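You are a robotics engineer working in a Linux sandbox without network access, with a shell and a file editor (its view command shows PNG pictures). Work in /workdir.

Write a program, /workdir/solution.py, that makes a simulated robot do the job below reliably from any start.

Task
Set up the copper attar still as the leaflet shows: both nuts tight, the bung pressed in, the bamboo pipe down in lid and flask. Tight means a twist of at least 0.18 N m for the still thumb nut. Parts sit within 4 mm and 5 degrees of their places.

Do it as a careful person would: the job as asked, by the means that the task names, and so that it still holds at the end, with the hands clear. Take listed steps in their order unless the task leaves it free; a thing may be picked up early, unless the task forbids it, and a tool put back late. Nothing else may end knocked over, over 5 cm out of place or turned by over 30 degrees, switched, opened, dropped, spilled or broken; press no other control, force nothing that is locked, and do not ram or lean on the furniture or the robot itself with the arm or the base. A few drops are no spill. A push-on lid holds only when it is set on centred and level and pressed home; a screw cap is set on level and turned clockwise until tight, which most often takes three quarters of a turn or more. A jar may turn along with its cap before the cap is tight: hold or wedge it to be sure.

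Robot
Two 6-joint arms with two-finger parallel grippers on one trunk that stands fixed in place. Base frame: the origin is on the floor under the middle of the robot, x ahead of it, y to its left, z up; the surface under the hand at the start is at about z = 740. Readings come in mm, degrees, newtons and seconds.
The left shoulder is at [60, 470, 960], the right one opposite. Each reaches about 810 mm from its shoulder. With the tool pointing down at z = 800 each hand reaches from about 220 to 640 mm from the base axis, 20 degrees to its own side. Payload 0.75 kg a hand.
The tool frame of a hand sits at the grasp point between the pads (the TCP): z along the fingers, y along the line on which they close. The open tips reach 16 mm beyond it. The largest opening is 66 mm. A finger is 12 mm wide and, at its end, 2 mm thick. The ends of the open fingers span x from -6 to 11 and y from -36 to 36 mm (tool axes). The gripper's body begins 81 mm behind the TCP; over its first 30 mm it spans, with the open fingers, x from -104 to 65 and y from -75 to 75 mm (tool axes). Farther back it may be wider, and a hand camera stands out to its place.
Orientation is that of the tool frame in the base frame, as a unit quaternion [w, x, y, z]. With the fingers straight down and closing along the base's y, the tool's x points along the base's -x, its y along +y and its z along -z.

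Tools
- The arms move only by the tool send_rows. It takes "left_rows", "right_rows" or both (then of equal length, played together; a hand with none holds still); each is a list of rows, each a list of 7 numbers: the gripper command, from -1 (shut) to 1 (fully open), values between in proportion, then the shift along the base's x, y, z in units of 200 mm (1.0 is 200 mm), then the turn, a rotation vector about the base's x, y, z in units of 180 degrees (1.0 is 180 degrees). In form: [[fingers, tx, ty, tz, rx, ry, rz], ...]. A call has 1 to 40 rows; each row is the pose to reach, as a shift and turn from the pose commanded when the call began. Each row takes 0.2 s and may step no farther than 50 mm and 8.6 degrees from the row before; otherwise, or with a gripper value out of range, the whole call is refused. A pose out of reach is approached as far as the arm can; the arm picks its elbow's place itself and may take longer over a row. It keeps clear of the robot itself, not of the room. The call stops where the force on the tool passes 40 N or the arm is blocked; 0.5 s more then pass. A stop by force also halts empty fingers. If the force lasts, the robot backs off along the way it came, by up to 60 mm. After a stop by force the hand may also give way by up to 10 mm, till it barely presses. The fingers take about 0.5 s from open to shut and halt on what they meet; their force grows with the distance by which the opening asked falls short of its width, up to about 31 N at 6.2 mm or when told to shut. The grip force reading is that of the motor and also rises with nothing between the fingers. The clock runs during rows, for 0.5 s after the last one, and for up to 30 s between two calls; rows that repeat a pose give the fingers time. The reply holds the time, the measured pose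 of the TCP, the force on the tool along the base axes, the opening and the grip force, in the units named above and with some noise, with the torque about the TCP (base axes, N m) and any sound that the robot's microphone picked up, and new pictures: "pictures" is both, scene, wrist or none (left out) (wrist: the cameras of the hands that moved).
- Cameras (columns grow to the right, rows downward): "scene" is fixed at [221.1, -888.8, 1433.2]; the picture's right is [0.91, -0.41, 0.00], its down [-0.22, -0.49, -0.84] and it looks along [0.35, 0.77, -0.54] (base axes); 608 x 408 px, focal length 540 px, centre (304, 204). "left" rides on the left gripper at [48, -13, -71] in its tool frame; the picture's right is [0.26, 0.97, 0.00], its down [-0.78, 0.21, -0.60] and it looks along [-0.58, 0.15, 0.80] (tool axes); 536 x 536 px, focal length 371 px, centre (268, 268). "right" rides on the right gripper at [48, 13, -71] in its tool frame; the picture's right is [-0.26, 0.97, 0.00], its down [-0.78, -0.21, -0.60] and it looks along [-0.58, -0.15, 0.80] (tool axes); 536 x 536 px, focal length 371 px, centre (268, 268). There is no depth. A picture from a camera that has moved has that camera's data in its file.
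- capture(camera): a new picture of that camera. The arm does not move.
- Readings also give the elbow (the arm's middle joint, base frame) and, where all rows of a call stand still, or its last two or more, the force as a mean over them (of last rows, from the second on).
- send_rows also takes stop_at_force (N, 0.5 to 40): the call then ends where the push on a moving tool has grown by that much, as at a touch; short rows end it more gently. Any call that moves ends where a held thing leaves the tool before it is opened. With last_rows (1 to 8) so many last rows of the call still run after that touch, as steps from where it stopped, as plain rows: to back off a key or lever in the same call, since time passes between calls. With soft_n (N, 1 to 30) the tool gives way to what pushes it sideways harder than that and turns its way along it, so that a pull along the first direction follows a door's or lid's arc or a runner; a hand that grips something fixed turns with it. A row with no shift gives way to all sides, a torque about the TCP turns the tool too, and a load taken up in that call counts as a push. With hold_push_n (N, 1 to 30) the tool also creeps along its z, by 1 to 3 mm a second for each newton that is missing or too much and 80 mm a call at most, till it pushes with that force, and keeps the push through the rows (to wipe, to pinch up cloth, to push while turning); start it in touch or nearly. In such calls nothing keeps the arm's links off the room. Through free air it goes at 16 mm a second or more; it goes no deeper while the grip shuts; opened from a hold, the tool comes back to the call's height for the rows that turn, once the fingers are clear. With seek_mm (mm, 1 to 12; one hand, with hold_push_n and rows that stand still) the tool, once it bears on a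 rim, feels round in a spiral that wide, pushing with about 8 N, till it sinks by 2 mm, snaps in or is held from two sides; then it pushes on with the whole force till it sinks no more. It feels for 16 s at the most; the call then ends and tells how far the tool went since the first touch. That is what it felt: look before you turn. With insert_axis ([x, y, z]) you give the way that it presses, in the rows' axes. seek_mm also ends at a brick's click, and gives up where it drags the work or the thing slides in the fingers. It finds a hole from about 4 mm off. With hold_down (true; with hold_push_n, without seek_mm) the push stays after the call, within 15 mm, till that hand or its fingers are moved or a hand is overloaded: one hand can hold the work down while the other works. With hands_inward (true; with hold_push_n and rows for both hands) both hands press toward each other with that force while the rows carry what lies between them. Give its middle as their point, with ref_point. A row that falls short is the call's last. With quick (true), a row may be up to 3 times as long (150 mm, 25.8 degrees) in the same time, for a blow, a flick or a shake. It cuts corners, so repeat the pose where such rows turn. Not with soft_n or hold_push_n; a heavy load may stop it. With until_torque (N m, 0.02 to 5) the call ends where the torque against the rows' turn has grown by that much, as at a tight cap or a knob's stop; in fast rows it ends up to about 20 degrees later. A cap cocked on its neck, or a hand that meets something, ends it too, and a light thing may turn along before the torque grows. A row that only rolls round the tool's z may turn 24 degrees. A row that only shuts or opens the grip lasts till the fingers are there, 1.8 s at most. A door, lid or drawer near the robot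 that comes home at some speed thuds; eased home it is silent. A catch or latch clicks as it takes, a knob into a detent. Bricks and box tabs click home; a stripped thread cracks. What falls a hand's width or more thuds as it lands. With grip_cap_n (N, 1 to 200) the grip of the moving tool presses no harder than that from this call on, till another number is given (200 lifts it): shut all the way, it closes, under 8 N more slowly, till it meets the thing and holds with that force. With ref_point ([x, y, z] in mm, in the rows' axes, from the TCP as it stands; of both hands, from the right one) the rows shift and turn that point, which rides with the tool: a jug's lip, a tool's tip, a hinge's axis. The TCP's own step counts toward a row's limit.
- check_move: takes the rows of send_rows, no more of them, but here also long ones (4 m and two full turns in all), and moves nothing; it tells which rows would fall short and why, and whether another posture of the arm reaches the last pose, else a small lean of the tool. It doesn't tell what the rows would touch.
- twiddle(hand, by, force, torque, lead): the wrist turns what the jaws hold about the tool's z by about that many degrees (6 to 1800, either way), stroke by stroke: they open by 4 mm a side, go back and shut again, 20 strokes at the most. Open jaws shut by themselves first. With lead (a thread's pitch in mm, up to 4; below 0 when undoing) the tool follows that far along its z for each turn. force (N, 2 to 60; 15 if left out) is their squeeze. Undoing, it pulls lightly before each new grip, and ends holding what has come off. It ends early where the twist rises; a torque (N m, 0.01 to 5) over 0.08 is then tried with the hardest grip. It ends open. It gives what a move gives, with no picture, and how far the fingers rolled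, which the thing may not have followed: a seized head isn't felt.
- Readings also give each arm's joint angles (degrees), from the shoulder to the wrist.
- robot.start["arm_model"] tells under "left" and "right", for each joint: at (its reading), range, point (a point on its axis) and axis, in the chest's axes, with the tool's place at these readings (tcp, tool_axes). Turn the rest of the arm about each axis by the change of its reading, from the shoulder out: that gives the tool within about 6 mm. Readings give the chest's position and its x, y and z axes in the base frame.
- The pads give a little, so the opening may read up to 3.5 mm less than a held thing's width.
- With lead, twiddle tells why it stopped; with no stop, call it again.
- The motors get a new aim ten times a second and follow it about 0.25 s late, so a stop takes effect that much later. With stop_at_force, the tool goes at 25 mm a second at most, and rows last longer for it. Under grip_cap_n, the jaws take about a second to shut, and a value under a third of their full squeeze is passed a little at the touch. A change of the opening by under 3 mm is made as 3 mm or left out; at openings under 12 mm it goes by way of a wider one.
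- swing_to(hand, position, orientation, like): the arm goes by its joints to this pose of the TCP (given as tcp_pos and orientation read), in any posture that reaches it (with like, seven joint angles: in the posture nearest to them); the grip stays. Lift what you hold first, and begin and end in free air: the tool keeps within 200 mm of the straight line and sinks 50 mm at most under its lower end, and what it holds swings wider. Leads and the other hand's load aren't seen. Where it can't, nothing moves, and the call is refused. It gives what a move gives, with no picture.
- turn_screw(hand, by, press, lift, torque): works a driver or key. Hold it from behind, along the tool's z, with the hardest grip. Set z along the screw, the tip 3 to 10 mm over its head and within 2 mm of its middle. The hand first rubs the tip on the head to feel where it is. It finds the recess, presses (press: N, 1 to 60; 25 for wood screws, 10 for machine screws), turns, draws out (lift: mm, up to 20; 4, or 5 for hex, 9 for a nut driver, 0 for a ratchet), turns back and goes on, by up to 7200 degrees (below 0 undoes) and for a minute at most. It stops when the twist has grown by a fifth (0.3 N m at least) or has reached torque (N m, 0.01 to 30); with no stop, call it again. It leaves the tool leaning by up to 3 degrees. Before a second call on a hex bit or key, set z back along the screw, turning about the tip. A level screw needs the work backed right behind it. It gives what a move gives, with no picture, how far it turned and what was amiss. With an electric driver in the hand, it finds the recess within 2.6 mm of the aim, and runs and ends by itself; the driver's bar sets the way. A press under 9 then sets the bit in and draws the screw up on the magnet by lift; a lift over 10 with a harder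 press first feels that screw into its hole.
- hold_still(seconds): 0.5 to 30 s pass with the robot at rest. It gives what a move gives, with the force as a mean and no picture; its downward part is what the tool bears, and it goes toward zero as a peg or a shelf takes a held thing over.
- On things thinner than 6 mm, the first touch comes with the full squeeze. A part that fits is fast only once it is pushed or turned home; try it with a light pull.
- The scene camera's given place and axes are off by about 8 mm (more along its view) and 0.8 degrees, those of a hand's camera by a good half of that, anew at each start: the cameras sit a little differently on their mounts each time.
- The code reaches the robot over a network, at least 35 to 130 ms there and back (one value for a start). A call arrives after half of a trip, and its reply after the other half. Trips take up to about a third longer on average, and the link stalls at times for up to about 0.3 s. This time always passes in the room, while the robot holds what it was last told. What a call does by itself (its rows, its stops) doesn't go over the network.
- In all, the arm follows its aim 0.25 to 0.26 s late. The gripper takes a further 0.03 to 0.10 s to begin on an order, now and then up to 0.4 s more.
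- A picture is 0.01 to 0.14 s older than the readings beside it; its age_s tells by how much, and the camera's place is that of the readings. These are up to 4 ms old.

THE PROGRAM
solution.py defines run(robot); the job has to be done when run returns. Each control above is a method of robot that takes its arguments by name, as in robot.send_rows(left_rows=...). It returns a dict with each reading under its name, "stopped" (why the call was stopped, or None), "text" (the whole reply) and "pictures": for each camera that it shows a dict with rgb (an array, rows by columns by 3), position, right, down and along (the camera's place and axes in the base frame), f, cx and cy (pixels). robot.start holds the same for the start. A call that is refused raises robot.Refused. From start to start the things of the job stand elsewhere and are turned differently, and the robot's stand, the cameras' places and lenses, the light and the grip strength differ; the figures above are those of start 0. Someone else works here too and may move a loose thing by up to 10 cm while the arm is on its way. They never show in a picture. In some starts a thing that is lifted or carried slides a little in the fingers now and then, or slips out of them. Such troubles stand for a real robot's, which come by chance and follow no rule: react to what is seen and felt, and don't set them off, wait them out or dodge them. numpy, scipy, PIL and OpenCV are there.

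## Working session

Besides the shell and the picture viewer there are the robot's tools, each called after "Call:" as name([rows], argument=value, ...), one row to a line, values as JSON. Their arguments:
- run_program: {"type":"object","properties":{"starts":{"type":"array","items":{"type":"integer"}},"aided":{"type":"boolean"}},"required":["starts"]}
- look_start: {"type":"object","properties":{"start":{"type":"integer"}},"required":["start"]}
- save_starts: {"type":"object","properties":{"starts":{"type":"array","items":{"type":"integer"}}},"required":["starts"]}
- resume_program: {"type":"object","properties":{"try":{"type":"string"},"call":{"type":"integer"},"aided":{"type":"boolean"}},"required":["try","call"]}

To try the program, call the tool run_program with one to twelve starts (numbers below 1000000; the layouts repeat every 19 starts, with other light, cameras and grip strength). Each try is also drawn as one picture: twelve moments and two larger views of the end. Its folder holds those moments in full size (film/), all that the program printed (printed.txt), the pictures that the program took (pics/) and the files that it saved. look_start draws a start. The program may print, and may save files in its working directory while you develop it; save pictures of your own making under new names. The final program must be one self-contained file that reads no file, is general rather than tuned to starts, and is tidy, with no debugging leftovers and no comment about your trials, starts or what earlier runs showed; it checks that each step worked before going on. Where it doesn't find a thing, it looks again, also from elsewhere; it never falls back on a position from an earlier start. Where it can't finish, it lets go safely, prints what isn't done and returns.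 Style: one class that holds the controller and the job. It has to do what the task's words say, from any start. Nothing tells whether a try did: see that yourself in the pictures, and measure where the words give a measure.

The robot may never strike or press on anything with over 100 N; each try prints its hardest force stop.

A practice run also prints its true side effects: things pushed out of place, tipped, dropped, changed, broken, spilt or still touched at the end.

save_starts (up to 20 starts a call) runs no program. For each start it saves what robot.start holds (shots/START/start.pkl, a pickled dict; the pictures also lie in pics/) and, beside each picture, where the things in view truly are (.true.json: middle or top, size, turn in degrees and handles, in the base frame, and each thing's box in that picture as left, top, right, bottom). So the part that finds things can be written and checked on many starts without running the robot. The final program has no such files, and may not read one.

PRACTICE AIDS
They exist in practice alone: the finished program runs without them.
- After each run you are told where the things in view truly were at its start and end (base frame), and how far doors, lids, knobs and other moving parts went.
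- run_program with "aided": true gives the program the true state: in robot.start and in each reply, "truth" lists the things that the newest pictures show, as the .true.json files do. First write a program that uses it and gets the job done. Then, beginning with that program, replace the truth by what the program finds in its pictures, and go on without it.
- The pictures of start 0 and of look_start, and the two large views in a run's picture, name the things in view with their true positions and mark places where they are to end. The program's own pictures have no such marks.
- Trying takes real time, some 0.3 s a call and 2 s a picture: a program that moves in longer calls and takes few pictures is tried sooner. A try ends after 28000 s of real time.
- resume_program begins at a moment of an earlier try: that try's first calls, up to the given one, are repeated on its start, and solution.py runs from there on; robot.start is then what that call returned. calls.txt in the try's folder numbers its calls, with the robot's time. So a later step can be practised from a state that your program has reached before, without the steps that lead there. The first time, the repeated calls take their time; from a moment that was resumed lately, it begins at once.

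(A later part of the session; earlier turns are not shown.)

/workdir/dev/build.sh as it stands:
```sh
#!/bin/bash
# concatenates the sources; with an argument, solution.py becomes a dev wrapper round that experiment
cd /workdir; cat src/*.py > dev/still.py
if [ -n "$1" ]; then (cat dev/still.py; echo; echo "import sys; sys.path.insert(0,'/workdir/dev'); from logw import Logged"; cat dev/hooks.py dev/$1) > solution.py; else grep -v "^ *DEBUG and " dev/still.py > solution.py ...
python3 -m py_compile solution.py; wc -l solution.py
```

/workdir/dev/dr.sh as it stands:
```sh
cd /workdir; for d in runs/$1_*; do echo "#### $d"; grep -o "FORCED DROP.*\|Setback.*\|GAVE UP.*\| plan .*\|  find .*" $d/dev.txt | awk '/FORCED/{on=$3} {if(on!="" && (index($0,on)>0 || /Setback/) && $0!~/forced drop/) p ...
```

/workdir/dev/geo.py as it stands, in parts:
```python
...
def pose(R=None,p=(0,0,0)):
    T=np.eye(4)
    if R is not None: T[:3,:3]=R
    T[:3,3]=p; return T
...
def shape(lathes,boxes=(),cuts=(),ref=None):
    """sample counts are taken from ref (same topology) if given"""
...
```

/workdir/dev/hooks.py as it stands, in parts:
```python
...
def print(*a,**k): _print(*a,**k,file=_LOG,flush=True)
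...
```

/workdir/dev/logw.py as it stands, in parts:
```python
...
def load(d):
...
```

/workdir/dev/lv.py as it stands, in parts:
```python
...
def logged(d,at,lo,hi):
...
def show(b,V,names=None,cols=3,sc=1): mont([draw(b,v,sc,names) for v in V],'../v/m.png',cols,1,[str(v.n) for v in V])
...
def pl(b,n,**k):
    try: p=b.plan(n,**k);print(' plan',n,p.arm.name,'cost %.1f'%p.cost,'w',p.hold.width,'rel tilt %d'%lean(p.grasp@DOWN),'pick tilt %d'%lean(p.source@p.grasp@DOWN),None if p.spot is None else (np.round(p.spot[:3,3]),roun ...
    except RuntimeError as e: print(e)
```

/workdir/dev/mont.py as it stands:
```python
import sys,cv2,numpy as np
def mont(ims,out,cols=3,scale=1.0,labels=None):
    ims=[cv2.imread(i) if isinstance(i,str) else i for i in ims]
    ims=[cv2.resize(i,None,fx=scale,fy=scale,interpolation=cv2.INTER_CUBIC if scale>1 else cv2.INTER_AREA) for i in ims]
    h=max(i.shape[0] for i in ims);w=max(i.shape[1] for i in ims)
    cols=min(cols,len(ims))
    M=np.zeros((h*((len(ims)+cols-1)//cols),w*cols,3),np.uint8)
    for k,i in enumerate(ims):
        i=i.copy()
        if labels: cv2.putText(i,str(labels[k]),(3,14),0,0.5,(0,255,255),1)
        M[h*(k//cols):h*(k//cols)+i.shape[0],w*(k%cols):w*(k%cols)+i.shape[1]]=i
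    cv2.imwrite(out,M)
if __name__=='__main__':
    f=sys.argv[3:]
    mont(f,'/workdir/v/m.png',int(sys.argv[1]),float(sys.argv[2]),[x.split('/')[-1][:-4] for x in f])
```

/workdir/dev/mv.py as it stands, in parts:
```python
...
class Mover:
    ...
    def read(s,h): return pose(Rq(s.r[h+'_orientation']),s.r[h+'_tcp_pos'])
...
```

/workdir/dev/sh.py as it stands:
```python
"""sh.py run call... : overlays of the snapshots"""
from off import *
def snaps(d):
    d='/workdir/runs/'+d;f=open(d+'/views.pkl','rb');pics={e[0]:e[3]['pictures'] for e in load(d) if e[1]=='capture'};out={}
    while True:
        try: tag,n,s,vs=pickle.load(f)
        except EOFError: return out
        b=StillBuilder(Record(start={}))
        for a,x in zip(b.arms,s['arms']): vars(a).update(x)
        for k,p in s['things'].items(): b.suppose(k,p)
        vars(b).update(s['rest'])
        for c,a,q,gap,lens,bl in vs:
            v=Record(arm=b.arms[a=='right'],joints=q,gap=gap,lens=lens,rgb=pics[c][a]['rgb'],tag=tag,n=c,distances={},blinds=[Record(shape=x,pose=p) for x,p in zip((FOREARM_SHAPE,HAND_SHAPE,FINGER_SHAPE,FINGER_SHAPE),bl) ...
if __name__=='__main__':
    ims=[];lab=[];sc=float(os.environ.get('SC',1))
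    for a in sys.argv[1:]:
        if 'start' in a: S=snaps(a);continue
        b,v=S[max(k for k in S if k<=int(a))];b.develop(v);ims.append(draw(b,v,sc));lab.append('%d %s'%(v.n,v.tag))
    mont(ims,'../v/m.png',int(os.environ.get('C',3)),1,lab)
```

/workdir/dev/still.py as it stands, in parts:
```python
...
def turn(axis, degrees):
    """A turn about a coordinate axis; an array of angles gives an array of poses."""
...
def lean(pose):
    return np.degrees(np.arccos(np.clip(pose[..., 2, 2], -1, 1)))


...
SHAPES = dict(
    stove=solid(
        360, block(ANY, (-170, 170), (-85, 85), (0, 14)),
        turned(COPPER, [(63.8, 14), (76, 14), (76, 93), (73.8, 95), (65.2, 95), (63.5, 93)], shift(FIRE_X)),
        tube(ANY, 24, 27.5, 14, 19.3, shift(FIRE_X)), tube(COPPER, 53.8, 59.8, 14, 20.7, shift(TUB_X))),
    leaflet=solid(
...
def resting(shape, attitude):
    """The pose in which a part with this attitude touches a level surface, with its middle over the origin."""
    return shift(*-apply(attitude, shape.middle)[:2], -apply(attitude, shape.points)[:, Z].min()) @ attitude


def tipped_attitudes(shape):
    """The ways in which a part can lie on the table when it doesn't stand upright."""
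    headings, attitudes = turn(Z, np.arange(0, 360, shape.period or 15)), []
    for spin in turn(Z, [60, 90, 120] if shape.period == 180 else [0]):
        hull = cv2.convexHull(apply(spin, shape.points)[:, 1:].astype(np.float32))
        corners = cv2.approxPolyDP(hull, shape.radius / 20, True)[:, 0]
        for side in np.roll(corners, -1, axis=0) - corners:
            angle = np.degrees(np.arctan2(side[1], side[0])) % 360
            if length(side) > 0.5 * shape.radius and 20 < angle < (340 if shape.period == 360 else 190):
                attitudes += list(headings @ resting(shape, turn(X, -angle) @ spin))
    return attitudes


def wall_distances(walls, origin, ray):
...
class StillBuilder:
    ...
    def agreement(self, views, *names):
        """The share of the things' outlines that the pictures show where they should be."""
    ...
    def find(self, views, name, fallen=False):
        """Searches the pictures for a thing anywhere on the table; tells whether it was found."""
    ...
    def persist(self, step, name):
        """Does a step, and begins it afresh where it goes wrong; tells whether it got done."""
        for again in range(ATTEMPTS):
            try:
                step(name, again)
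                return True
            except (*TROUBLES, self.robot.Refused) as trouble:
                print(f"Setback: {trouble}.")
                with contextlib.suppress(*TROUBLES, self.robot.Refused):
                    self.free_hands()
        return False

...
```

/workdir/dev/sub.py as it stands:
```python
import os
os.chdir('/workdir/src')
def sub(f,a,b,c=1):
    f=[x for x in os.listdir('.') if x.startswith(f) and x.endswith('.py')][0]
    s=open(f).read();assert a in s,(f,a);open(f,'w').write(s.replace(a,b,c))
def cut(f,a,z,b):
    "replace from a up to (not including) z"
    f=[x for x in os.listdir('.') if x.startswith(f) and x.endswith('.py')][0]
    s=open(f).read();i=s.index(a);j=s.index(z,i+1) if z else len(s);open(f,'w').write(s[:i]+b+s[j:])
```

Call:
run_program(starts=[197,198,199,200,201,202,203,204,205])

```text
start 197: the program ran to its end; ended at 1548 s after 665 calls; force stops 0; side effects: none; picture: runs/062_start197/film.png
truly, at the start (base frame, mm): clay stove middle [505.0, -35.0, 787.0], turned -88.0 degrees; spirit burner middle [293.0, 401.0, 757.0], turned 110.0 degrees; still pot middle [489.0, 241.0, 800.0], turned -89.0 degrees; steam sieve middle [610.0, 377.0, 785.0], turned -88.0 degrees; petal basket middle [433.0, 414.0, 770.0], turned -20.0 degrees; sealing ring middle [323.0, 23.0, 744.0], turned -90.0 degrees; still lid middle [314.0, 207.0, 766.0], turned -8.0 degrees; cooling tub middle [494.0, -318.0, 772.0], turned -174.0 degrees; receiver flask middle [545.0, -472.0, 802.0], turned -27.0 degrees; bamboo pipe middle [383.0, -391.0, 811.0], turned -89.0 degrees; still thumb nut middle [305.0, -352.0, 748.0], turned -78.0 degrees; still thumb nut middle [377.0, 12.0, 756.0], turned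 45.0 degrees; cork bung middle [372.0, -162.0, 752.0], turned 14.0 degrees; nut holder middle [310.0, -115.0, 750.0], turned -90.0 degrees; pipe holder middle [383.0, -391.0, 782.0], turned -89.0 degrees
truly, at the end (base frame, mm): clay stove middle [505.0, -35.0, 787.0], turned -88.0 degrees; spirit burner middle [293.0, 401.0, 757.0], turned 110.0 degrees; still pot middle [502.0, 51.0, 855.0], turned -89.0 degrees; steam sieve middle [792.0, 525.0, 765.0], turned -88.0 degrees; petal basket middle [433.0, 414.0, 770.0], turned -20.0 degrees; sealing ring middle [323.0, 23.0, 744.0], turned -90.0 degrees; still lid middle [227.0, 197.0, 766.0], turned 13.0 degrees; cooling tub middle [508.0, -126.0, 787.0], turned 150.0 degrees; receiver flask middle [508.0, -126.0, 821.0], turned -105.0 degrees; bamboo pipe middle [383.0, -391.0, 811.0], turned -89.0 degrees; still thumb nut middle [305.0, -352.0, 748.0], turned -78.0 degrees; still thumb nut middle [377.0, 12.0, 756.0], turned 45.0 degrees; pipe holder middle [383.0, -391.0, 782.0], turned -89.0 degrees

start 198: the program ran to its end; ended at 834 s after 394 calls; force stops 0; side effects: none; picture: runs/062_start198/film.png
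truly, at the start (base frame, mm): clay stove middle [515.0, -50.0, 787.0], turned -90.0 degrees; spirit burner middle [376.0, 428.0, 757.0], turned 14.0 degrees; still pot middle [579.0, 210.0, 800.0], turned -86.0 degrees; steam sieve middle [467.0, 360.0, 785.0], turned 179.0 degrees; petal basket middle [665.0, 368.0, 770.0], turned -1.0 degrees; sealing ring middle [339.0, 27.0, 744.0], turned -92.0 degrees; still lid middle [341.0, 240.0, 766.0], turned 0.0 degrees; cooling tub middle [607.0, -325.0, 772.0], turned -16.0 degrees; receiver flask middle [560.0, -490.0, 802.0], turned 179.0 degrees; bamboo pipe middle [394.0, -392.0, 811.0], turned -92.0 degrees; still thumb nut middle [637.0, -68.0, 748.0], turned 47.0 degrees; still thumb nut middle [382.0, 56.0, 756.0], turned -96.0 degrees; cork bung middle [324.0, -346.0, 752.0], turned -20.0 degrees; nut holder middle [360.0, -115.0, 750.0], turned -90.0 degrees; pipe holder middle [394.0, -392.0, 782.0], turned -92.0 degrees
truly, at the end (base frame, mm): clay stove middle [515.0, -50.0, 787.0], turned -90.0 degrees; spirit burner middle [376.0, 428.0, 757.0], turned 14.0 degrees; still pot middle [653.0, 109.0, 802.0], turned -125.0 degrees; steam sieve middle [467.0, 360.0, 785.0], turned 179.0 degrees; petal basket middle [665.0, 368.0, 770.0], turned -1.0 degrees; sealing ring middle [339.0, 27.0, 744.0], turned -92.0 degrees; still lid middle [341.0, 240.0, 766.0], turned 0.0 degrees; cooling tub middle [515.0, -140.0, 787.0], turned 6.0 degrees; receiver flask middle [516.0, -141.0, 821.0], turned -55.0 degrees; bamboo pipe middle [392.0, -392.0, 811.0], turned -91.0 degrees; still thumb nut middle [637.0, -68.0, 748.0], turned 47.0 degrees; still thumb nut middle [382.0, 56.0, 756.0], turned -96.0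 degrees; cork bung middle [324.0, -346.0, 752.0], turned -20.0 degrees; pipe holder middle [392.0, -392.0, 782.0], turned -90.0 degrees

start 199: the program ran to its end; ended at 1572 s after 650 calls; force stops 0; side effects: none; picture: runs/062_start199/film.png
truly, at the start (base frame, mm): clay stove middle [465.0, 0.0, 787.0], turned -90.0 degrees; spirit burner middle [261.0, 470.0, 757.0], turned -128.0 degrees; still pot middle [619.0, 329.0, 800.0], turned 174.0 degrees; steam sieve middle [641.0, 494.0, 785.0], turned 115.0 degrees; sealing ring middle [305.0, 73.0, 744.0], turned -92.0 degrees; still lid middle [379.0, 322.0, 766.0], turned 6.0 degrees; cooling tub middle [479.0, -286.0, 772.0], turned 92.0 degrees; receiver flask middle [546.0, -423.0, 802.0], turned 79.0 degrees; bamboo pipe middle [360.0, -321.0, 811.0], turned -87.0 degrees; still thumb nut middle [304.0, -167.0, 748.0], turned 169.0 degrees; still thumb nut middle [599.0, -81.0, 748.0], turned -123.0 degrees; cork bung middle [259.0, -346.0, 752.0], turned 74.0 degrees; nut holder middle [310.0, -65.0, 750.0], turned -90.0 degrees; pipe holder middle [360.0, -321.0, 782.0], turned -87.0 degrees
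truly, at the end (base frame, mm): clay stove middle [465.0, 0.0, 787.0], turned -90.0 degrees; spirit burner middle [261.0, 470.0, 757.0], turned -128.0 degrees; still pot middle [855.0, 295.0, 796.0], turned -10.0 degrees; steam sieve middle [641.0, 494.0, 785.0], turned 115.0 degrees; petal basket middle [402.0, 539.0, 770.0], turned -21.0 degrees; sealing ring middle [305.0, 73.0, 744.0], turned -92.0 degrees; still lid middle [379.0, 322.0, 766.0], turned 6.0 degrees; cooling tub middle [465.0, -90.0, 787.0], turned -64.0 degrees; receiver flask middle [466.0, -91.0, 821.0], turned 149.0 degrees; bamboo pipe middle [360.0, -321.0, 811.0], turned -87.0 degrees; still thumb nut middle [599.0, -81.0, 748.0], turned -123.0 degrees; cork bung middle [259.0, -346.0, 752.0], turned 74.0 degrees; pipe holder middle [360.0, -321.0, 782.0], turned -87.0 degrees

start 200: the program ran to its end; ended at 621 s after 337 calls; force stops 0; side effects: none; picture: runs/062_start200/film.png
truly, at the start (base frame, mm): clay stove middle [541.0, -49.0, 787.0], turned -91.0 degrees; spirit burner middle [594.0, 366.0, 757.0], turned 119.0 degrees; still pot middle [560.0, 211.0, 800.0], turned -93.0 degrees; steam sieve middle [719.0, 361.0, 785.0], turned -67.0 degrees; petal basket middle [473.0, 422.0, 770.0], turned 105.0 degrees; sealing ring middle [357.0, -17.0, 744.0], turned -81.0 degrees; still lid middle [364.0, 243.0, 766.0], turned -5.0 degrees; cooling tub middle [642.0, -403.0, 772.0], turned -65.0 degrees; receiver flask middle [576.0, -588.0, 802.0], turned -89.0 degrees; bamboo pipe middle [363.0, -364.0, 811.0], turned -77.0 degrees; still thumb nut middle [357.0, -30.0, 748.0], turned -143.0 degrees; still thumb nut middle [375.0, -159.0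, 760.0], turned -138.0 degrees; cork bung middle [465.0, -270.0, 752.0], turned -5.0 degrees; nut holder middle [381.0, -165.0, 750.0], turned -119.0 degrees; pipe holder middle [363.0, -364.0, 782.0], turned -77.0 degrees
truly, at the end (base frame, mm): clay stove middle [541.0, -49.0, 787.0], turned -91.0 degrees; spirit burner middle [594.0, 366.0, 757.0], turned 119.0 degrees; still pot middle [542.0, 38.0, 855.0], turned -90.0 degrees; petal basket middle [473.0, 422.0, 770.0], turned 105.0 degrees; sealing ring middle [357.0, -17.0, 744.0], turned -81.0 degrees; still lid middle [364.0, 243.0, 766.0], turned -5.0 degrees; cooling tub middle [539.0, -140.0, 787.0], turned -45.0 degrees; receiver flask middle [539.0, -141.0, 821.0], turned 142.0 degrees; bamboo pipe middle [363.0, -364.0, 811.0], turned -77.0 degrees; still thumb nut middle [357.0, -30.0, 748.0], turned -143.0 degrees; still thumb nut middle [375.0, -159.0, 760.0], turned -138.0 degrees; cork bung middle [465.0, -270.0, 752.0], turned -5.0 degrees; pipe holder middle [363.0, -364.0, 782.0], turned -77.0 degrees

start 201: the program ran to its end; ended at 838 s after 430 calls; force stops 0; side effects: none; picture: runs/062_start201/film.png
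truly, at the start (base frame, mm): clay stove middle [430.0, -57.0, 787.0], turned -93.0 degrees; spirit burner middle [268.0, 477.0, 757.0], turned -149.0 degrees; still pot middle [482.0, 221.0, 800.0], turned -91.0 degrees; steam sieve middle [503.0, 438.0, 785.0], turned -147.0 degrees; petal basket middle [326.0, 376.0, 770.0], turned -4.0 degrees; sealing ring middle [253.0, 56.0, 744.0], turned 179.0 degrees; still lid middle [275.0, 218.0, 766.0], turned 0.0 degrees; cooling tub middle [551.0, -334.0, 772.0], turned -33.0 degrees; receiver flask middle [512.0, -523.0, 802.0], turned 85.0 degrees; bamboo pipe middle [391.0, -384.0, 811.0], turned -107.0 degrees; still thumb nut middle [214.0, -341.0, 748.0], turned 0.0 degrees; still thumb nut middle [213.0, -33.0, 748.0], turned -100.0 degrees; cork bung middle [251.0, -238.0, 752.0], turned -94.0 degrees; nut holder middle [260.0, -115.0, 750.0], turned -90.0 degrees; pipe holder middle [391.0, -384.0, 782.0], turned -107.0 degrees
truly, at the end (base frame, mm): clay stove middle [430.0, -57.0, 787.0], turned -93.0 degrees; spirit burner middle [268.0, 477.0, 757.0], turned -149.0 degrees; still pot middle [435.0, 30.0, 855.0], turned -93.0 degrees; petal basket middle [326.0, 376.0, 770.0], turned -4.0 degrees; sealing ring middle [253.0, 56.0, 744.0], turned 179.0 degrees; still lid middle [275.0, 218.0, 766.0], turned 0.0 degrees; cooling tub middle [425.0, -147.0, 787.0], turned -29.0 degrees; receiver flask middle [425.0, -149.0, 821.0], turned -70.0 degrees; bamboo pipe middle [391.0, -384.0, 811.0], turned -107.0 degrees; still thumb nut middle [214.0, -341.0, 748.0], turned 0.0 degrees; still thumb nut middle [213.0, -33.0, 748.0], turned -100.0 degrees; cork bung middle [251.0, -238.0, 752.0], turned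 -94.0 degrees; pipe holder middle [390.0, -384.0, 782.0], turned -107.0 degrees

start 202: the program ran to its end; ended at 645 s after 335 calls; force stops 0; side effects: none; picture: runs/062_start202/film.png
truly, at the start (base frame, mm): clay stove middle [474.0, -121.0, 787.0], turned -87.0 degrees; spirit burner middle [301.0, 351.0, 757.0], turned 28.0 degrees; still pot middle [540.0, 196.0, 800.0], turned -84.0 degrees; steam sieve middle [536.0, 386.0, 785.0], turned 116.0 degrees; petal basket middle [410.0, 353.0, 770.0], turned 0.0 degrees; sealing ring middle [303.0, -28.0, 744.0], turned -87.0 degrees; still lid middle [315.0, 174.0, 766.0], turned 12.0 degrees; cooling tub middle [657.0, -324.0, 772.0], turned 177.0 degrees; receiver flask middle [643.0, -532.0, 802.0], turned 130.0 degrees; bamboo pipe middle [379.0, -458.0, 811.0], turned -82.0 degrees; still thumb nut middle [247.0, -185.0, 748.0], turned -6.0 degrees; still thumb nut middle [315.0, -294.0, 748.0], turned 92.0 degrees; cork bung middle [283.0, -480.0, 752.0], turned -166.0 degrees; pipe holder middle [379.0, -458.0, 782.0], turned -82.0 degrees; nut holder middle [310.0, -165.0, 750.0], turned -90.0 degrees; leaflet middle [768.0, -23.0, 873.0], turned -85.0 degrees
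truly, at the end (base frame, mm): clay stove middle [474.0, -121.0, 787.0], turned -87.0 degrees; spirit burner middle [301.0, 351.0, 757.0], turned 28.0 degrees; still pot middle [471.0, -34.0, 855.0], turned -87.0 degrees; steam sieve middle [521.0, 417.0, 785.0], turned 132.0 degrees; petal basket middle [410.0, 353.0, 770.0], turned 0.0 degrees; sealing ring middle [303.0, -28.0, 744.0], turned -87.0 degrees; still lid middle [315.0, 174.0, 766.0], turned 12.0 degrees; cooling tub middle [480.0, -211.0, 787.0], turned -111.0 degrees; receiver flask middle [481.0, -212.0, 821.0], turned 71.0 degrees; bamboo pipe middle [379.0, -458.0, 811.0], turned -82.0 degrees; still thumb nut middle [247.0, -185.0, 748.0], turned -6.0 degrees; still thumb nut middle [315.0, -294.0, 748.0], turned 92.0 degrees; cork bung middle [283.0, -480.0, 752.0], turned -166.0 degrees; pipe holder middle [379.0, -458.0, 782.0], turned -82.0 degrees

start 203: the program ran to its end; ended at 1690 s after 742 calls; force stops 0; side effects: none; picture: runs/062_start203/film.png
truly, at the start (base frame, mm): clay stove middle [465.0, 0.0, 787.0], turned -90.0 degrees; spirit burner middle [433.0, 389.0, 757.0], turned 47.0 degrees; still pot middle [557.0, 293.0, 800.0], turned 180.0 degrees; steam sieve middle [732.0, 441.0, 785.0], turned 18.0 degrees; petal basket middle [321.0, 478.0, 770.0], turned -24.0 degrees; sealing ring middle [300.0, 91.0, 744.0], turned -95.0 degrees; still lid middle [312.0, 280.0, 766.0], turned -6.0 degrees; cooling tub middle [584.0, -281.0, 772.0], turned -103.0 degrees; receiver flask middle [527.0, -453.0, 802.0], turned -57.0 degrees; bamboo pipe middle [381.0, -360.0, 811.0], turned -66.0 degrees; still thumb nut middle [585.0, 72.0,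 748.0], turned -3.0 degrees; still thumb nut middle [272.0, -277.0, 748.0], turned 5.0 degrees; cork bung middle [301.0, -202.0, 752.0], turned -21.0 degrees; nut holder middle [310.0, -65.0, 750.0], turned -90.0 degrees; pipe holder middle [381.0, -360.0, 782.0], turned -66.0 degrees
truly, at the end (base frame, mm): clay stove middle [465.0, 0.0, 787.0], turned -90.0 degrees; still pot middle [465.0, 87.0, 855.0], turned 90.0 degrees; steam sieve middle [775.0, 257.0, 768.0], turned 106.0 degrees; petal basket middle [321.0, 478.0, 770.0], turned -24.0 degrees; sealing ring middle [300.0, 91.0, 744.0], turned -95.0 degrees; still lid middle [312.0, 280.0, 766.0], turned -6.0 degrees; cooling tub middle [466.0, -90.0, 787.0], turned -109.0 degrees; receiver flask middle [465.0, -91.0, 821.0], turned -49.0 degrees; bamboo pipe middle [381.0, -360.0, 811.0], turned -66.0 degrees; still thumb nut middle [585.0, 72.0, 748.0], turned -3.0 degrees; still thumb nut middle [272.0, -277.0, 748.0], turned 5.0 degrees; cork bung middle [301.0, -202.0, 752.0], turned -21.0 degrees; pipe holder middle [381.0, -360.0, 782.0], turned -66.0 degrees

start 204: the program ran to its end; ended at 1357 s after 553 calls; force stops 0; side effects: none; picture: runs/062_start204/film.png
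truly, at the start (base frame, mm): clay stove middle [519.0, -2.0, 787.0], turned -84.0 degrees; spirit burner middle [437.0, 390.0, 757.0], turned -165.0 degrees; still pot middle [512.0, 269.0, 800.0], turned -92.0 degrees; steam sieve middle [693.0, 389.0, 785.0], turned 67.0 degrees; petal basket middle [486.0, 493.0, 770.0], turned -123.0 degrees; sealing ring middle [324.0, 79.0, 744.0], turned -75.0 degrees; still lid middle [322.0, 261.0, 766.0], turned -2.0 degrees; cooling tub middle [562.0, -273.0, 772.0], turned -73.0 degrees; receiver flask middle [581.0, -446.0, 802.0], turned -112.0 degrees; bamboo pipe middle [332.0, -376.0, 811.0], turned -69.0 degrees; still thumb nut middle [286.0, -225.0, 748.0], turned -180.0 degrees; still thumb nut middle [326.0, 108.0, 748.0], turned -141.0 degrees; cork bung middle [309.0, -160.0, 752.0], turned -42.0 degrees; nut holder middle [310.0, -65.0, 750.0], turned -90.0 degrees; pipe holder middle [332.0, -376.0, 782.0], turned -69.0 degrees
truly, at the end (base frame, mm): clay stove middle [519.0, -2.0, 787.0], turned -84.0 degrees; spirit burner middle [437.0, 390.0, 757.0], turned -165.0 degrees; still pot middle [559.0, 231.0, 810.0], turned -111.0 degrees; steam sieve middle [693.0, 389.0, 785.0], turned 67.0 degrees; petal basket middle [486.0, 493.0, 770.0], turned -123.0 degrees; sealing ring middle [324.0, 79.0, 744.0], turned -75.0 degrees; still lid middle [322.0, 261.0, 766.0], turned -2.0 degrees; cooling tub middle [528.0, -93.0, 787.0], turned -132.0 degrees; receiver flask middle [528.0, -94.0, 821.0], turned 169.0 degrees; bamboo pipe middle [332.0, -376.0, 811.0], turned -69.0 degrees; still thumb nut middle [326.0, 108.0, 748.0], turned -141.0 degrees; pipe holder middle [332.0, -376.0, 782.0],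 turned -69.0 degrees

start 205: the program ran to its end; ended at 1789 s after 804 calls; force stops 0; side effects: st sieve is still touched; picture: runs/062_start205/film.png
truly, at the start (base frame, mm): clay stove middle [526.0, 7.0, 787.0], turned 95.0 degrees; spirit burner middle [457.0, 406.0, 757.0], turned -103.0 degrees; still pot middle [538.0, 269.0, 800.0], turned -91.0 degrees; steam sieve middle [649.0, 452.0, 785.0], turned -5.0 degrees; petal basket middle [472.0, 541.0, 770.0], turned 1.0 degrees; sealing ring middle [306.0, 81.0, 744.0], turned -96.0 degrees; still lid middle [300.0, 302.0, 766.0], turned -1.0 degrees; cooling tub middle [555.0, -292.0, 772.0], turned -93.0 degrees; receiver flask middle [490.0, -470.0, 802.0], turned 160.0 degrees; bamboo pipe middle [384.0, -332.0, 811.0], turned -95.0 degrees; still thumb nut middle [263.0, -131.0, 748.0], turned 170.0 degrees; still thumb nut middle [242.0, 107.0, 751.0], turned 105.0 degrees; cork bung middle [386.0, -124.0, 752.0], turned -108.0 degrees; nut holder middle [310.0, -65.0, 750.0], turned -90.0 degrees; pipe holder middle [384.0, -332.0, 782.0], turned -95.0 degrees
truly, at the end (base frame, mm): clay stove middle [526.0, 7.0, 787.0], turned 95.0 degrees; spirit burner middle [437.0, 396.0, 757.0], turned -100.0 degrees; still pot middle [533.0, -79.0, 855.0], turned -85.0 degrees; steam sieve middle [214.0, -26.0, 747.0], turned -80.0 degrees; petal basket middle [295.0, 740.0, 770.0], turned 30.0 degrees; sealing ring middle [306.0, 81.0, 744.0], turned -96.0 degrees; still lid middle [300.0, 302.0, 766.0], turned -1.0 degrees; cooling tub middle [519.0, 97.0, 787.0], turned -105.0 degrees; receiver flask middle [519.0, 96.0, 821.0], turned -3.0 degrees; bamboo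 pipe middle [384.0, -332.0, 811.0], turned -95.0 degrees; still thumb nut middle [263.0, -131.0, 748.0], turned 170.0 degrees; still thumb nut middle [242.0, 107.0, 751.0], turned 105.0 degrees; pipe holder middle [384.0, -332.0, 782.0], turned -95.0 degrees
```

```bash
cd /workdir; bash dev/dr.sh 062 | sed 's/^ plan //; s/Setback: /  !/' | cut -c1-90 | awk '{printf "%s%s", (/^####|FORCED/?"\n":" | "), $0}' | cut -c1-900
```

```text
#### runs/062_start197
FORCED DROP pot (446,209,853) lean 34 |   find pot True (383.1,230.4,740.0) lean 0 | pot left cost 2.8 tilt 9 w 15 at (384,230,740) lean 0 
FORCED DROP pot (453,188,849) lean 45 | pot left cost 2.8 tilt 9 w 15 at (451,183,741) lean 2 
FORCED DROP sieve (622,431,812) lean 41 |   find sieve False   |   !the sieve isn't to be seen. |   find sieve False   |   !the sieve isn't to be seen. |   find sieve False   |   !the sieve isn't to be seen. |   find sieve False   |   !the sieve isn't to be seen. |   find sieve False   |   !the sieve isn't to be seen. |   find sieve False   |   !the sieve isn't to be seen. |   find sieve False   |   !the sieve isn't to be seen. | GAVE UP install sieve
FORCED DROP flask (529,-525,807) lean 31 |   find flask True (495.6,-472.6,792.3) lean 104 | flask right cost 15.6 tilt 59 w 29.5 at (496,-473,792) lean 105 
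#### runs/062_start198
FORCED DROP pot (546,172,891) lean 40 |   find pot True (534.8,201.5,740.0) lean 0 | pot left cost 3.7 tilt 16 w 15 at (536,201,740) lean 0 
FORCED DROP pot (569,158,906) lean 40 |   find pot True (608.2,154.8,792.6) lean 80 |   !no grasp takes the pot to its place. | GAVE UP install pot
FORCED DROP flask (578,-551,812) lean 35 |   find flask True (591.3,-599.3,791.7) lean 104 | flask right cost 61.1 tilt 89 w 29.5 at (592,-600,793) lean 105 via(502,-427) |   !the right arm stopped: stopped in row 9 (right hand): the held thing left the tool; the |   find flask True (546.8,-208.5,781.9) lean 60 |   find flask True (475.7,-245.0,791.4) lean 104 | flask right cost 13.4 tilt 54 w 29.5 at (476,-245,792) lean 105 
#### runs/062_start199
FORCED DROP flask (501,-469,803) lean 33 |   find flask True (568.3,-412.1,792.4) lean 105 | flask right cost 69.8 tilt 99 w 29.5 at (569,-412,792) lean 105 via(504,-446) |   !the flask sits too awkwardly in the fingers. |   find flask True (727.1,-368.2,791.3) lean 104 | flask right cost 17.2 tilt 59 w 29.5 at (727,-368,792) lean 105 
#### runs/062_start200
FORCED DROP pot (554,161,908) lean 44 | pot left cost 4.5 tilt 21 w 15 at (545,176,739) lean 4 
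FORCED DROP pot (545,133,896) lean 42 |   find pot True (565.2,210.0,740.0) lean 0 | pot left cost 4.8 tilt 21 w 15 at (565,210,740) lean 0 
FORCED DROP flask (557,-513,825) lean 44 |   find flask True (585.0,-586.3,793.3) lean 104 | flask right cost 67.1 tilt 99 w 29.5 at (586,-587,793) lean 105 via(488,-438) | flask right cost 2.4 tilt 11 w 29.5 at (487,-401,740) lean 0 
#### runs/062_start201
FORCED DROP pot (497,176,903) lean 39 |   find pot True (475.1,204.9,740.0) lean 0 | pot left cost 2.2 tilt 1 w 15 at (475,205,740) lean 0 
FORCED DROP pot (516,168,912) lean 43 |   find pot True (470.2,223.7,740.0) lean 0 | pot left cost 2.1 tilt 1 w 15 at (470,224,740) lean 0 
FORCED DROP sieve (530,477,805) lean 31 |   find sieve True (341.8,599.5,787.1) lean 118 | sieve left cost 54.4 tilt 69 w 9.6 at (344,599,786) lean 120 via(464,410) | sieve left cost 3.0 tilt 16 w 9.6 at (471,409,740) lean 0 
FORCED DROP flask (484,-480,803) lean 29 |   find flask True (603.7,-416.4,772.4) lean 78 | flask right cost 10.8 tilt 49 w 29.5 at (603,-417,772) lean 78 
#### runs/062_start202
FORCED DROP pot (584,238,848) lean 40 |   find pot True (586.9,257.5,740.0) lean 0 | pot left cost 4.7 tilt 21 w 15 at (589,257,739) lean 1 
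FORCED DROP pot (563,319,840) lean 31 |   find pot True (565.7,334.1,740.0) lean 0 | pot left cost 4.4 tilt 19 w 15 at (566,335,740) lean 0 
FORCED DROP flask (713,-549,815) lean 36 |   find flask True (667.3,-527.6,792.6) lean 105 | flask right cost 13.6 tilt 59 w 29.5 at (667,-527,793) lean 105 
#### runs/062_start203
FORCED DROP pot (611,283,904) lean 44 |   find pot True (574.5,288.8,740.0) lean 0 | pot left cost 2.2 tilt 1 w 15 at (574,289,740) lean 0  |   !the left arm stopped: stopped in row 10 (left hand): the held thing left the tool; the  | pot left cost 2.1 tilt 1 w 15 at (547,289,740) lean 0 
FORCED DROP pot (585,298,889) lean 30 |   find pot True (529.3,300.6,740.0) lean 0 | pot left cost 2.1 tilt 1 w 15 at (530,301,740) lean 0 
FORCED DROP sieve (741,393,805) lean 36 |   find sieve True (407.2,-312.8,796.9) lean 122 |   find sieve False   |   !the sieve isn't to be seen. |   find sieve False   |   !the sieve isn't to be seen. |   find sieve False   |   !the sieve isn't to be seen. |   find sieve False   |   !the sieve isn't to be seen. |   find sieve False   |   !the sieve isn't to be seen. |   find sieve False   |   !the sieve isn't to be seen. |   find sieve False   |   !the sieve isn't to be seen. | GAVE UP install sieve |   !the tub isn't where it was.
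FORCED DROP flask (504,-515,813) lean 38 |   find flask True (542.0,-470.6,792.0) lean 104 | flask right cost 58.7 tilt 89 w 29.5 at (543,-471,792) lean 105 via(510,-435) | flask right cost 1.9 tilt 6 w 29.5 at (517,-428,740) lean 0 
#### runs/062_start204
FORCED DROP pot (557,268,893) lean 32 |   find pot False   |   !the pot isn't to be seen. |   find pot False   |   !the pot isn't to be seen. |   find pot False   |   !the pot isn't to be seen. |   find pot False   |   !the pot isn't to be seen. |   find pot False   |   !the pot isn't to be seen. |   find pot False   |   !the pot isn't to be seen. |   find pot False   |   !the pot isn't to be seen. | GAVE UP install pot
FORCED DROP flask (535,-400,810) lean 34 |   find flask True (499.5,-357.6,791.9) lean 105 | flask right cost 13.5 tilt 54 w 29.5 at (500,-358,793) lean 105 
#### runs/062_start205
FORCED DROP pot (542,359,851) lean 29 |   find pot True (530.3,415.9,740.0) lean 0 | pot left cost 23.8 tilt 41 w 15 at (530,416,740) lean 0 
FORCED DROP pot (538,471,854) lean 39 |   find pot True (523.9,500.7,740.0) lean 0 | pot left cost 23.8 tilt 41 w 15 at (524,501,741) lean 0 
FORCED DROP sieve (392,2,810) lean 40 |   find sieve True (180.1,-34.1,783.7) lean 116 |   find sieve False   |   !the sieve isn't to be seen. |   find sieve False   |   !the sieve isn't to be seen. |   find sieve False   |   !the sieve isn't to be seen. |   find sieve False   |   !the sieve isn't to be seen. |   find sieve False   |   !the sieve isn't to be seen. |   find sieve False   |   !the sieve isn't to be seen. |   find sieve False   |   !the sieve isn't to be seen. | GAVE UP install sieve
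FORCED DROP flask (411,-104,812) lean 33 |   find flask True (415.8,-41.2,791.3) lean 105 | flask left cost 14.8 tilt 59 w 29.5 at (416,-42,792) lean 105 
```

```bash
cd /workdir; sed -n 1,30p runs/062_start199/dev.txt | cut -c1-330; cd dev; python3 - <<'E'
from sh import *
for d in('062_start199','062_start204'):
    S=snaps(d);print([(k,S[k][1].tag) for k in S if k<130])
E
```

```text
== saved get_r_parts call 0 t=0 cpu 0
{'nut 1': '(310,-172,740)', 'nut 2': '(607,-90,739)'} ['nut']

== saved insta_pot call 62 t=111 cpu 36
 plan pot left cost 2.5 tilt 1 w 15 at (632,321,740) lean 0 
  confirm#64 0.90 34.2/2.0 18.4/2.2 9.9/0.7 8.4/0.8 5.7/0.9 |  confirm#70 0.94 3.0/1.2 0.8/1.3 -0.3/1.3 -1.4/1.3 -2.4/1.8 -2.4/0.4 |  gap 13.2
Setback: the left arm stopped: out of reach.
 23.1/1.8 11.4/0.3 5.7/0.4 5.0/0.7 3.4/0.5 | -1.8/0.7 -3.6/0.8 -5.0/0.7 |  pot [0.04, 0.11, 0.09]  close#101 pot False 0.15
  find pot True (469.7,109.2,857.4) lean 168
  pot [0.2, 0.36, 0.45]  close#114 pot False 0.51
  find pot False  
Setback: the pot isn't to be seen.
  find pot False  
Setback: the pot isn't to be seen.
  find pot False  
Setback: the pot isn't to be seen.
  find pot False  
Setback: the pot isn't to be seen.
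  find pot False  
Setback: the pot isn't to be seen.
  find pot False  
Setback: the pot isn't to be seen.
  find pot False  
Setback: the pot isn't to be seen.

GAVE UP install pot

== saved insta_tub call 448 t=1140 cpu 582
 plan tub right cost 3.6 tilt 16 w 3.2 at (484,-294,740) lean 0 
[(64, 'confirm pot'), (70, 'confirm pot'), (98, 'close pot'), (101, 'close pot'), (110, 'close pot'), (114, 'close pot')]
[(64, 'confirm pot'), (70, 'confirm pot'), (80, 'close pot'), (83, 'close pot')]
```

```bash
cd /workdir/dev; cat calls.py; python3 calls.py 062_start199 left 78 96 2>&1 | cut -c1-260
```

```text
from off import *
np.set_printoptions(suppress=True,linewidth=200)
d,a,lo,hi=sys.argv[1:5]
for n,name,kw,r in load('/workdir/runs/'+d):
    if int(lo)<=n<=int(hi):
        if name=='capture': print(n,name,kw);continue
        rows=kw.get(a+'_rows')
        print(n,name,len(rows) if rows else list(kw),np.round(np.array(rows[-1])*[1,200,200,200,180,180,180],1) if rows else '',r[a+'_tcp_pos'],'F',r[a+'_wrist_force'],r[a+'_finger_gap'],r[a+'_joint angles'],(r['stopped'] or '')[:30])
78 send_rows 3 [-1.  0.  0.  0.  0. -0. -0.] [567.9, 324.9, 836.6] F [-5.2, 1.4, 1.7] 13.6 [16.5, 46.8, 0.0, 60.0, -1.6, 78.5, 119.6] 
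79 send_rows 10 [-1.   4.3 -1.2 59.9 -0.6 -2.2  0. ] [566.3, 325.3, 869.0] F [1.0, -0.8, -9.2] 13.2 [16.5, 45.2, 0.0, 56.6, -1.6, 84.5, 119.7] 
80 send_rows 7 [-1.  -3.5  1.1 69.5  0.   0.1  0.1] [568.1, 325.7, 939.6] F [2.4, -1.4, -8.4] 13.2 [16.5, 43.6, 0.0, 46.0, -1.6, 96.7, 119.7] 
81 send_rows 12 [ -1.    3.6   1.8 -13.3   4.8 -42.  -10.4] [570.4, 333.0, 931.4] F [10.2, -3.9, -6.9] 13.2 [21.4, 18.4, 0.0, 98.5, -32.1, 33.3, 137.0] 
82 send_rows 3 [ 1.  0.  0.  0.  0. -0.  0.] [569.4, 332.9, 929.5] F [0.8, 0.2, 0.7] 65.2 [21.4, 18.5, 0.0, 98.6, -31.8, 33.6, 136.9] 
83 send_rows 10 [ 1.  -1.  -1.2 58.4 -0.5 -0.5 -0.4] [572.4, 331.7, 995.2] F [-0.8, 0.3, -4.1] 65.2 [21.4, 14.8, 0.0, 90.7, -24.8, 44.2, 128.3] 
84 swing_to ['hand', 'position', 'orientation']  [567.3, 332.3, 974.5] F [0.9, 0.0, 2.3] 65.2 [21.4, 15.2, 0.0, 93.8, -25.7, 41.4, 129.5] 
85 send_rows 17 [   1.  -107.3   79.3 -110.    -7.    39.8   16.9] [461.2, 408.6, 866.5] F [0.7, 0.9, 2.9] 65.2 [9.4, 21.5, 0.0, 98.9, -1.6, 64.8, 119.4] 
86 send_rows 3 [ 1. -0. -0. -6.  0.  0.  0.] [460.9, 408.8, 859.7] F [0.9, -0.3, 2.1] 65.2 [9.4, 22.1, 0.0, 99.4, -1.6, 63.7, 119.4] 
87 send_rows 5 [  1.   -0.5   1.  -12.    0.3   0.1   0.5] [459.3, 409.8, 848.2] F [0.5, 0.2, 2.2] 65.2 [9.3, 23.2, 0.0, 100.2, -1.6, 62.2, 119.7] 
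88 send_rows 3 [ 1.   0.2 -0.  -5.1 -0.  -0.   0. ] [459.3, 409.9, 842.5] F [0.8, 0.1, 2.8] 65.2 [9.3, 23.9, 0.0, 100.4, -1.6, 61.5, 119.7] 
89 send_rows 2 [ 1.   0.2 -0.1 -1.6 -0.  -0.  -0. ] [459.5, 410.4, 841.8] F [0.1, 0.2, 3.2] 65.2 [9.2, 24.0, 0.0, 100.4, -1.6, 61.4, 119.7] 
90 send_rows 2 [ 1.   0.  -0.5 -1.5 -0.1 -0.   0. ] [459.6, 410.2, 840.2] F [0.5, -0.1, 2.9] 65.2 [9.2, 24.1, 0.0, 100.5, -1.6, 61.1, 119.7] 
91 send_rows 3 [ 1.  -0.  -0.  -5.1  0.   0.   0. ] [459.0, 410.1, 835.0] F [1.0, -0.3, 2.2] 65.2 [9.2, 24.6, 0.0, 100.9, -1.6, 60.2, 119.7] 
92 send_rows 2 [ 1.  -0.  -0.  -1.9  0.   0.   0. ] [459.2, 410.4, 833.2] F [0.2, 0.3, 1.9] 65.2 [9.2, 24.8, 0.0, 100.9, -1.6, 59.9, 119.7] 
93 send_rows 2 [ 1.  -0.  -0.  -1.4  0.   0.   0. ] [459.4, 410.4, 831.8] F [2.2, -0.1, 3.8] 65.2 [9.2, 25.0, 0.0, 101.0, -1.6, 59.7, 119.7] 
94 send_rows 3 [1. 0. 0. 0. 0. 0. 0.] [459.4, 410.4, 831.8] F [1.3, -0.6, 2.8] 65.2 [9.2, 25.0, 0.0, 101.0, -1.6, 59.7, 119.7] 
95 send_rows 3 [1. 0. 0. 0. 0. 0. 0.] [459.4, 410.4, 831.8] F [1.6, 0.1, 3.3] 65.2 [9.2, 25.0, 0.0, 101.0, -1.6, 59.7, 119.7] 
96 send_rows 10 [ 1.   6.3 -0.9 64.4 -0.3 -2.1 -0. ] [459.2, 410.8, 883.3] F [0.1, -0.6, -4.3] 65.2 [9.1, 19.6, 0.0, 98.3, -1.5, 67.4, 119.8] 
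```

```bash
cd /workdir/dev; python3 - <<'E'
from off import *
for d in ('062_start199','061_start192'):
  for n,name,kw,r in load('/workdir/runs/'+d):
    if 'out of reach' in r.get('text',''):
        a='left' if 'left_rows' in kw else 'right'
        print(d,n,[l for l in r['text'].split('\n') if 'out of reach' in l][0][:300],r[a+'_joint angles']);break
E
cat > t1.py <<'E'
from lv import *
b,V=logged('062_start204',83,78,93);print([v.n for v in V]);show(b,V[:6],['stove'],3,.8)
E
python3 t1.py
```

```text
062_start199 82 left hand out of reach, approached as far as the arm can: row 1 (row 1: the arm can't take that pose from this posture; short by 0.0 mm and 3.0 degrees) [21.4, 18.5, 0.0, 98.6, -31.8, 33.6, 136.9]
061_start192 772 right hand out of reach, approached as far as the arm can: row 2 (row 2: the arm would meet the robot's body; short by 5.0 mm and 0.0 degrees) [-27.6, -11.9, 0.0, 166.0, 81.2, 45.4, -20.0]
[80, 83, 86, 88, 90]
```

View /workdir/v/m.png

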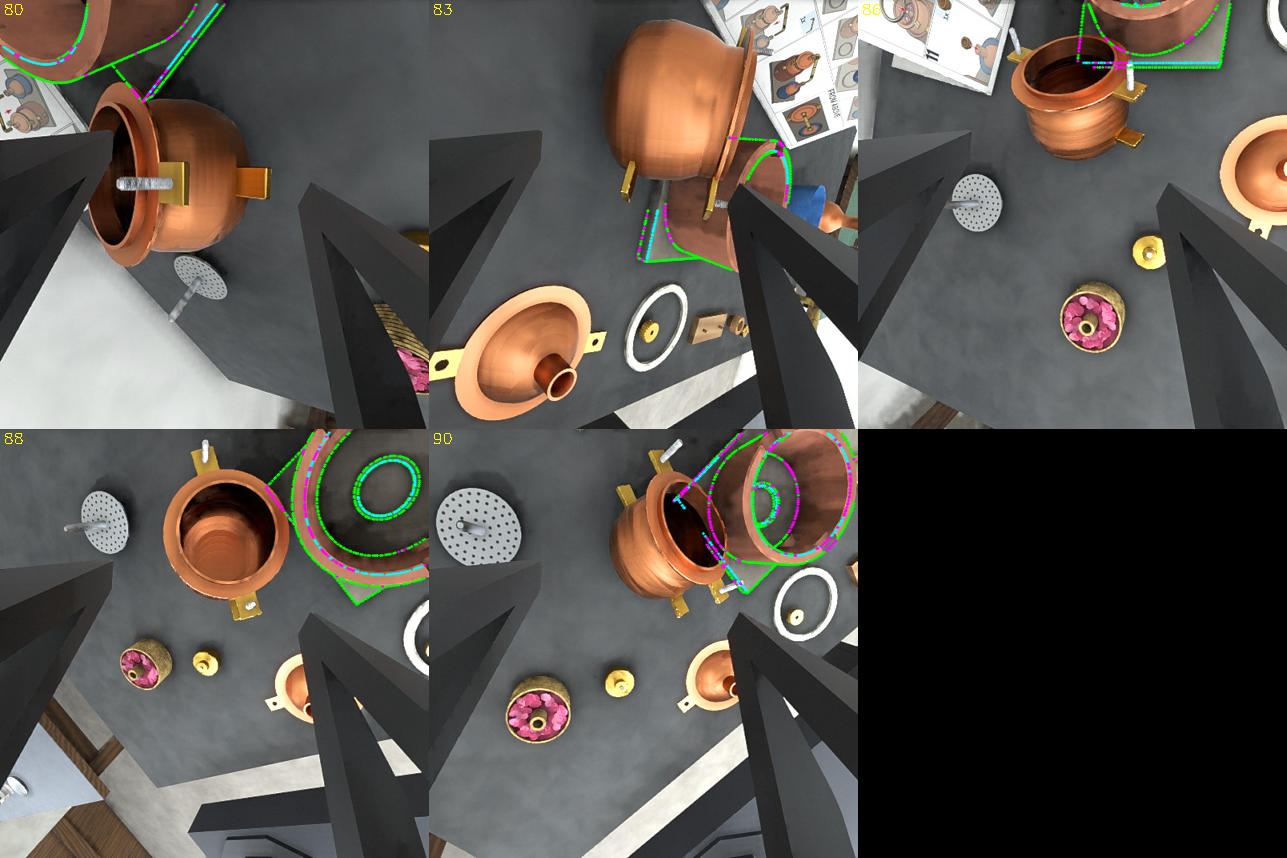

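```bash
cd /workdir/dev; python3 - <<'E'
from sub import *
sub('b_','''    """The ways in which a part can lie on the table when it doesn't stand upright."""''','''    """The ways in which a part can lie on the table, or a large one lean on something, when it isn't upright."""''')
sub('b_','''                attitudes += list(headings @ resting(shape, turn(X, -angle) @ spin))
''','''                attitudes += list(headings @ resting(shape, turn(X, -angle) @ spin))
        if shape.radius > 60 and shape.period < 360:
            attitudes += list(headings @ resting(shape, turn(X, -35) @ spin))
''')
E
bash build.sh x_drop2.py; cat > fb.py <<'E'
from lv import *
import re
print({n:round(s.radius) for n,s in SHAPES.items()})
for d in sorted(sum((glob.glob('/workdir/runs/%s*'%a) for a in sys.argv[1:]),[])):
    d=d.split('/')[-1];T=open('/workdir/runs/%s/dev.txt'%d).read()
    for at,name,res in re.findall(r'close#(\d+) (\w+) False.*\n  find \w+ (.*)',T):
        if name not in os.environ.get('N','pot flask').split(): continue
        at=int(at);b,V=logged(d,at,at+1,at+12);V=V[:3];t=time.time();r=b.find(V,name,fallen=True)
        print(d,at,name,'was',res,'now',r and ('%s lean %d  %.2f'%(np.round(b.things[name].pose[:3,3]),lean(b.things[name].pose),b.agreement(V,name))),'%ds'%(time.time()-t),flush=True)
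        if r and name=='pot' and lean(b.things[name].pose)>10: pl(b,name)
E
(timeout 560 python3 fb.py 062_start2 > /tmp/a.txt 2>&1 &) ; timeout 560 python3 fb.py 061 062_start1 060_start169; sleep 20; cat /tmp/a.txt
```

```text
2303 solution.py
{'stove': 196, 'leaflet': 257, 'pot': 97, 'lid': 89, 'tub': 68, 'flask': 67, 'basket': 50, 'ring': 61, 'rack': 120, 'pipe': 111, 'sieve': 54, 'holder': 55, 'burner': 27, 'bung': 21, 'nut': 15}
060_start169 179 pot was False   now [359. 222. 796.] lean 86  0.74 53s
 plan pot left cost 25.8 w 15 rel tilt 40 pick tilt 57 None
061_start190 666 flask was True (784.7,-309.9,794.2) lean 105 now [ 785. -310.  794.] lean 105  0.88 5s
061_start192 134 pot was True (447.3,299.5,740.0) lean 0 now [447. 299. 740.] lean 0  0.88 0s
061_start194 537 flask was True (637.9,-286.3,792.2) lean 104 now [ 638. -286.  792.] lean 104  0.84 4s
061_start194 616 flask was False   now False 4s
061_start197 134 pot was True (454.9,390.2,793.9) lean 86 now [454. 388. 794.] lean 86  0.74 61s
 plan pot left cost 17.7 w 15 rel tilt 40 pick tilt 49 None
061_start197 284 flask was True (422.7,471.8,740.0) lean 0 now [424. 470. 740.] lean 0  0.72 0s
061_start197 297 flask was False   now False 9s
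061_start198 174 pot was True (502.4,304.3,791.4) lean 83 now [503. 305. 791.] lean 83  0.74 52s
 plan pot left cost 13.6 w 15 rel tilt 35 pick tilt 54 None
062_start197 84 pot was True (383.1,230.4,740.0) lean 0 now [383. 230. 740.] lean 0  0.86 0s
062_start197 605 flask was True (495.6,-472.6,792.3) lean 104 now [ 496. -473.  792.] lean 104  0.90 5s
062_start198 94 pot was True (534.8,201.5,740.0) lean 0 now [535. 201. 740.] lean 0  0.89 0s
062_start198 130 pot was True (608.2,154.8,792.6) lean 80 now [608. 155. 793.] lean 80  0.86 41s
no grasp takes the pot to its place
062_start198 232 flask was True (591.3,-599.3,791.7) lean 104 now [ 591. -599.  792.] lean 104  0.88 5s
062_start198 275 flask was True (546.8,-208.5,781.9) lean 60 now [ 537. -178.  774.] lean 33  0.80 3s
062_start198 288 flask was True (475.7,-245.0,791.4) lean 104 now [473. -28. 842.] lean 135  0.45 8s
062_start199 101 pot was True (469.7,109.2,857.4) lean 168 now [467.  48. 876.] lean 163  0.50 35s
no grasp takes the pot to its place
062_start199 114 pot was False   now False 54s
062_start199 524 flask was True (568.3,-412.1,792.4) lean 105 now [ 568. -412.  792.] lean 104  0.88 4s
062_start199 581 flask was True (727.1,-368.2,791.3) lean 104 now [ 727. -368.  791.] lean 104  0.85 4s
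{'stove': 196, 'leaflet': 257, 'pot': 97, 'lid': 89, 'tub': 68, 'flask': 67, 'basket': 50, 'ring': 61, 'rack': 120, 'pipe': 111, 'sieve': 54, 'holder': 55, 'burner': 27, 'bung': 21, 'nut': 15}
062_start200 109 pot was True (565.2,210.0,740.0) lean 0 now [565. 210. 740.] lean 0  0.82 0s
062_start200 244 flask was True (585.0,-586.3,793.3) lean 104 now [ 585. -586.  793.] lean 104  0.88 6s
062_start201 86 pot was True (475.1,204.9,740.0) lean 0 now [475. 205. 740.] lean 0  0.85 0s
062_start201 122 pot was True (470.2,223.7,740.0) lean 0 now [470. 224. 740.] lean 0  0.86 0s
062_start201 375 flask was True (603.7,-416.4,772.4) lean 78 now [ 604. -416.  773.] lean 78  0.81 7s
062_start202 85 pot was True (586.9,257.5,740.0) lean 0 now [587. 257. 740.] lean 0  0.86 0s
062_start202 124 pot was True (565.7,334.1,740.0) lean 0 now [566. 334. 740.] lean 0  0.85 0s
062_start202 270 flask was True (667.3,-527.6,792.6) lean 105 now [ 667. -528.  793.] lean 105  0.79 8s
062_start203 84 pot was True (574.5,288.8,740.0) lean 0 now [575. 289. 740.] lean 0  0.89 0s
062_start203 143 pot was True (529.3,300.6,740.0) lean 0 now [529. 301. 740.] lean 0  0.87 0s
062_start203 647 flask was True (542.0,-470.6,792.0) lean 104 now [ 542. -471.  792.] lean 104  0.86 6s
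062_start204 83 pot was False   now [554. 268. 761.] lean 35  0.91 69s
 plan pot left cost 5.1 w 15 rel tilt 25 pick tilt 20 None
062_start204 494 flask was True (499.5,-357.6,791.9) lean 105 now [ 499. -358.  792.] lean 105  0.86 7s
062_start205 112 pot was True (530.3,415.9,740.0) lean 0 now [530. 416. 740.] lean 0  0.86 0s
062_start205 149 pot was True (523.9,500.7,740.0) lean 0 now [524. 501. 740.] lean 0  0.85 0s
062_start205 736 flask was True (415.8,-41.2,791.3) lean 105 now [416. -41. 791.] lean 105  0.85 6s
```

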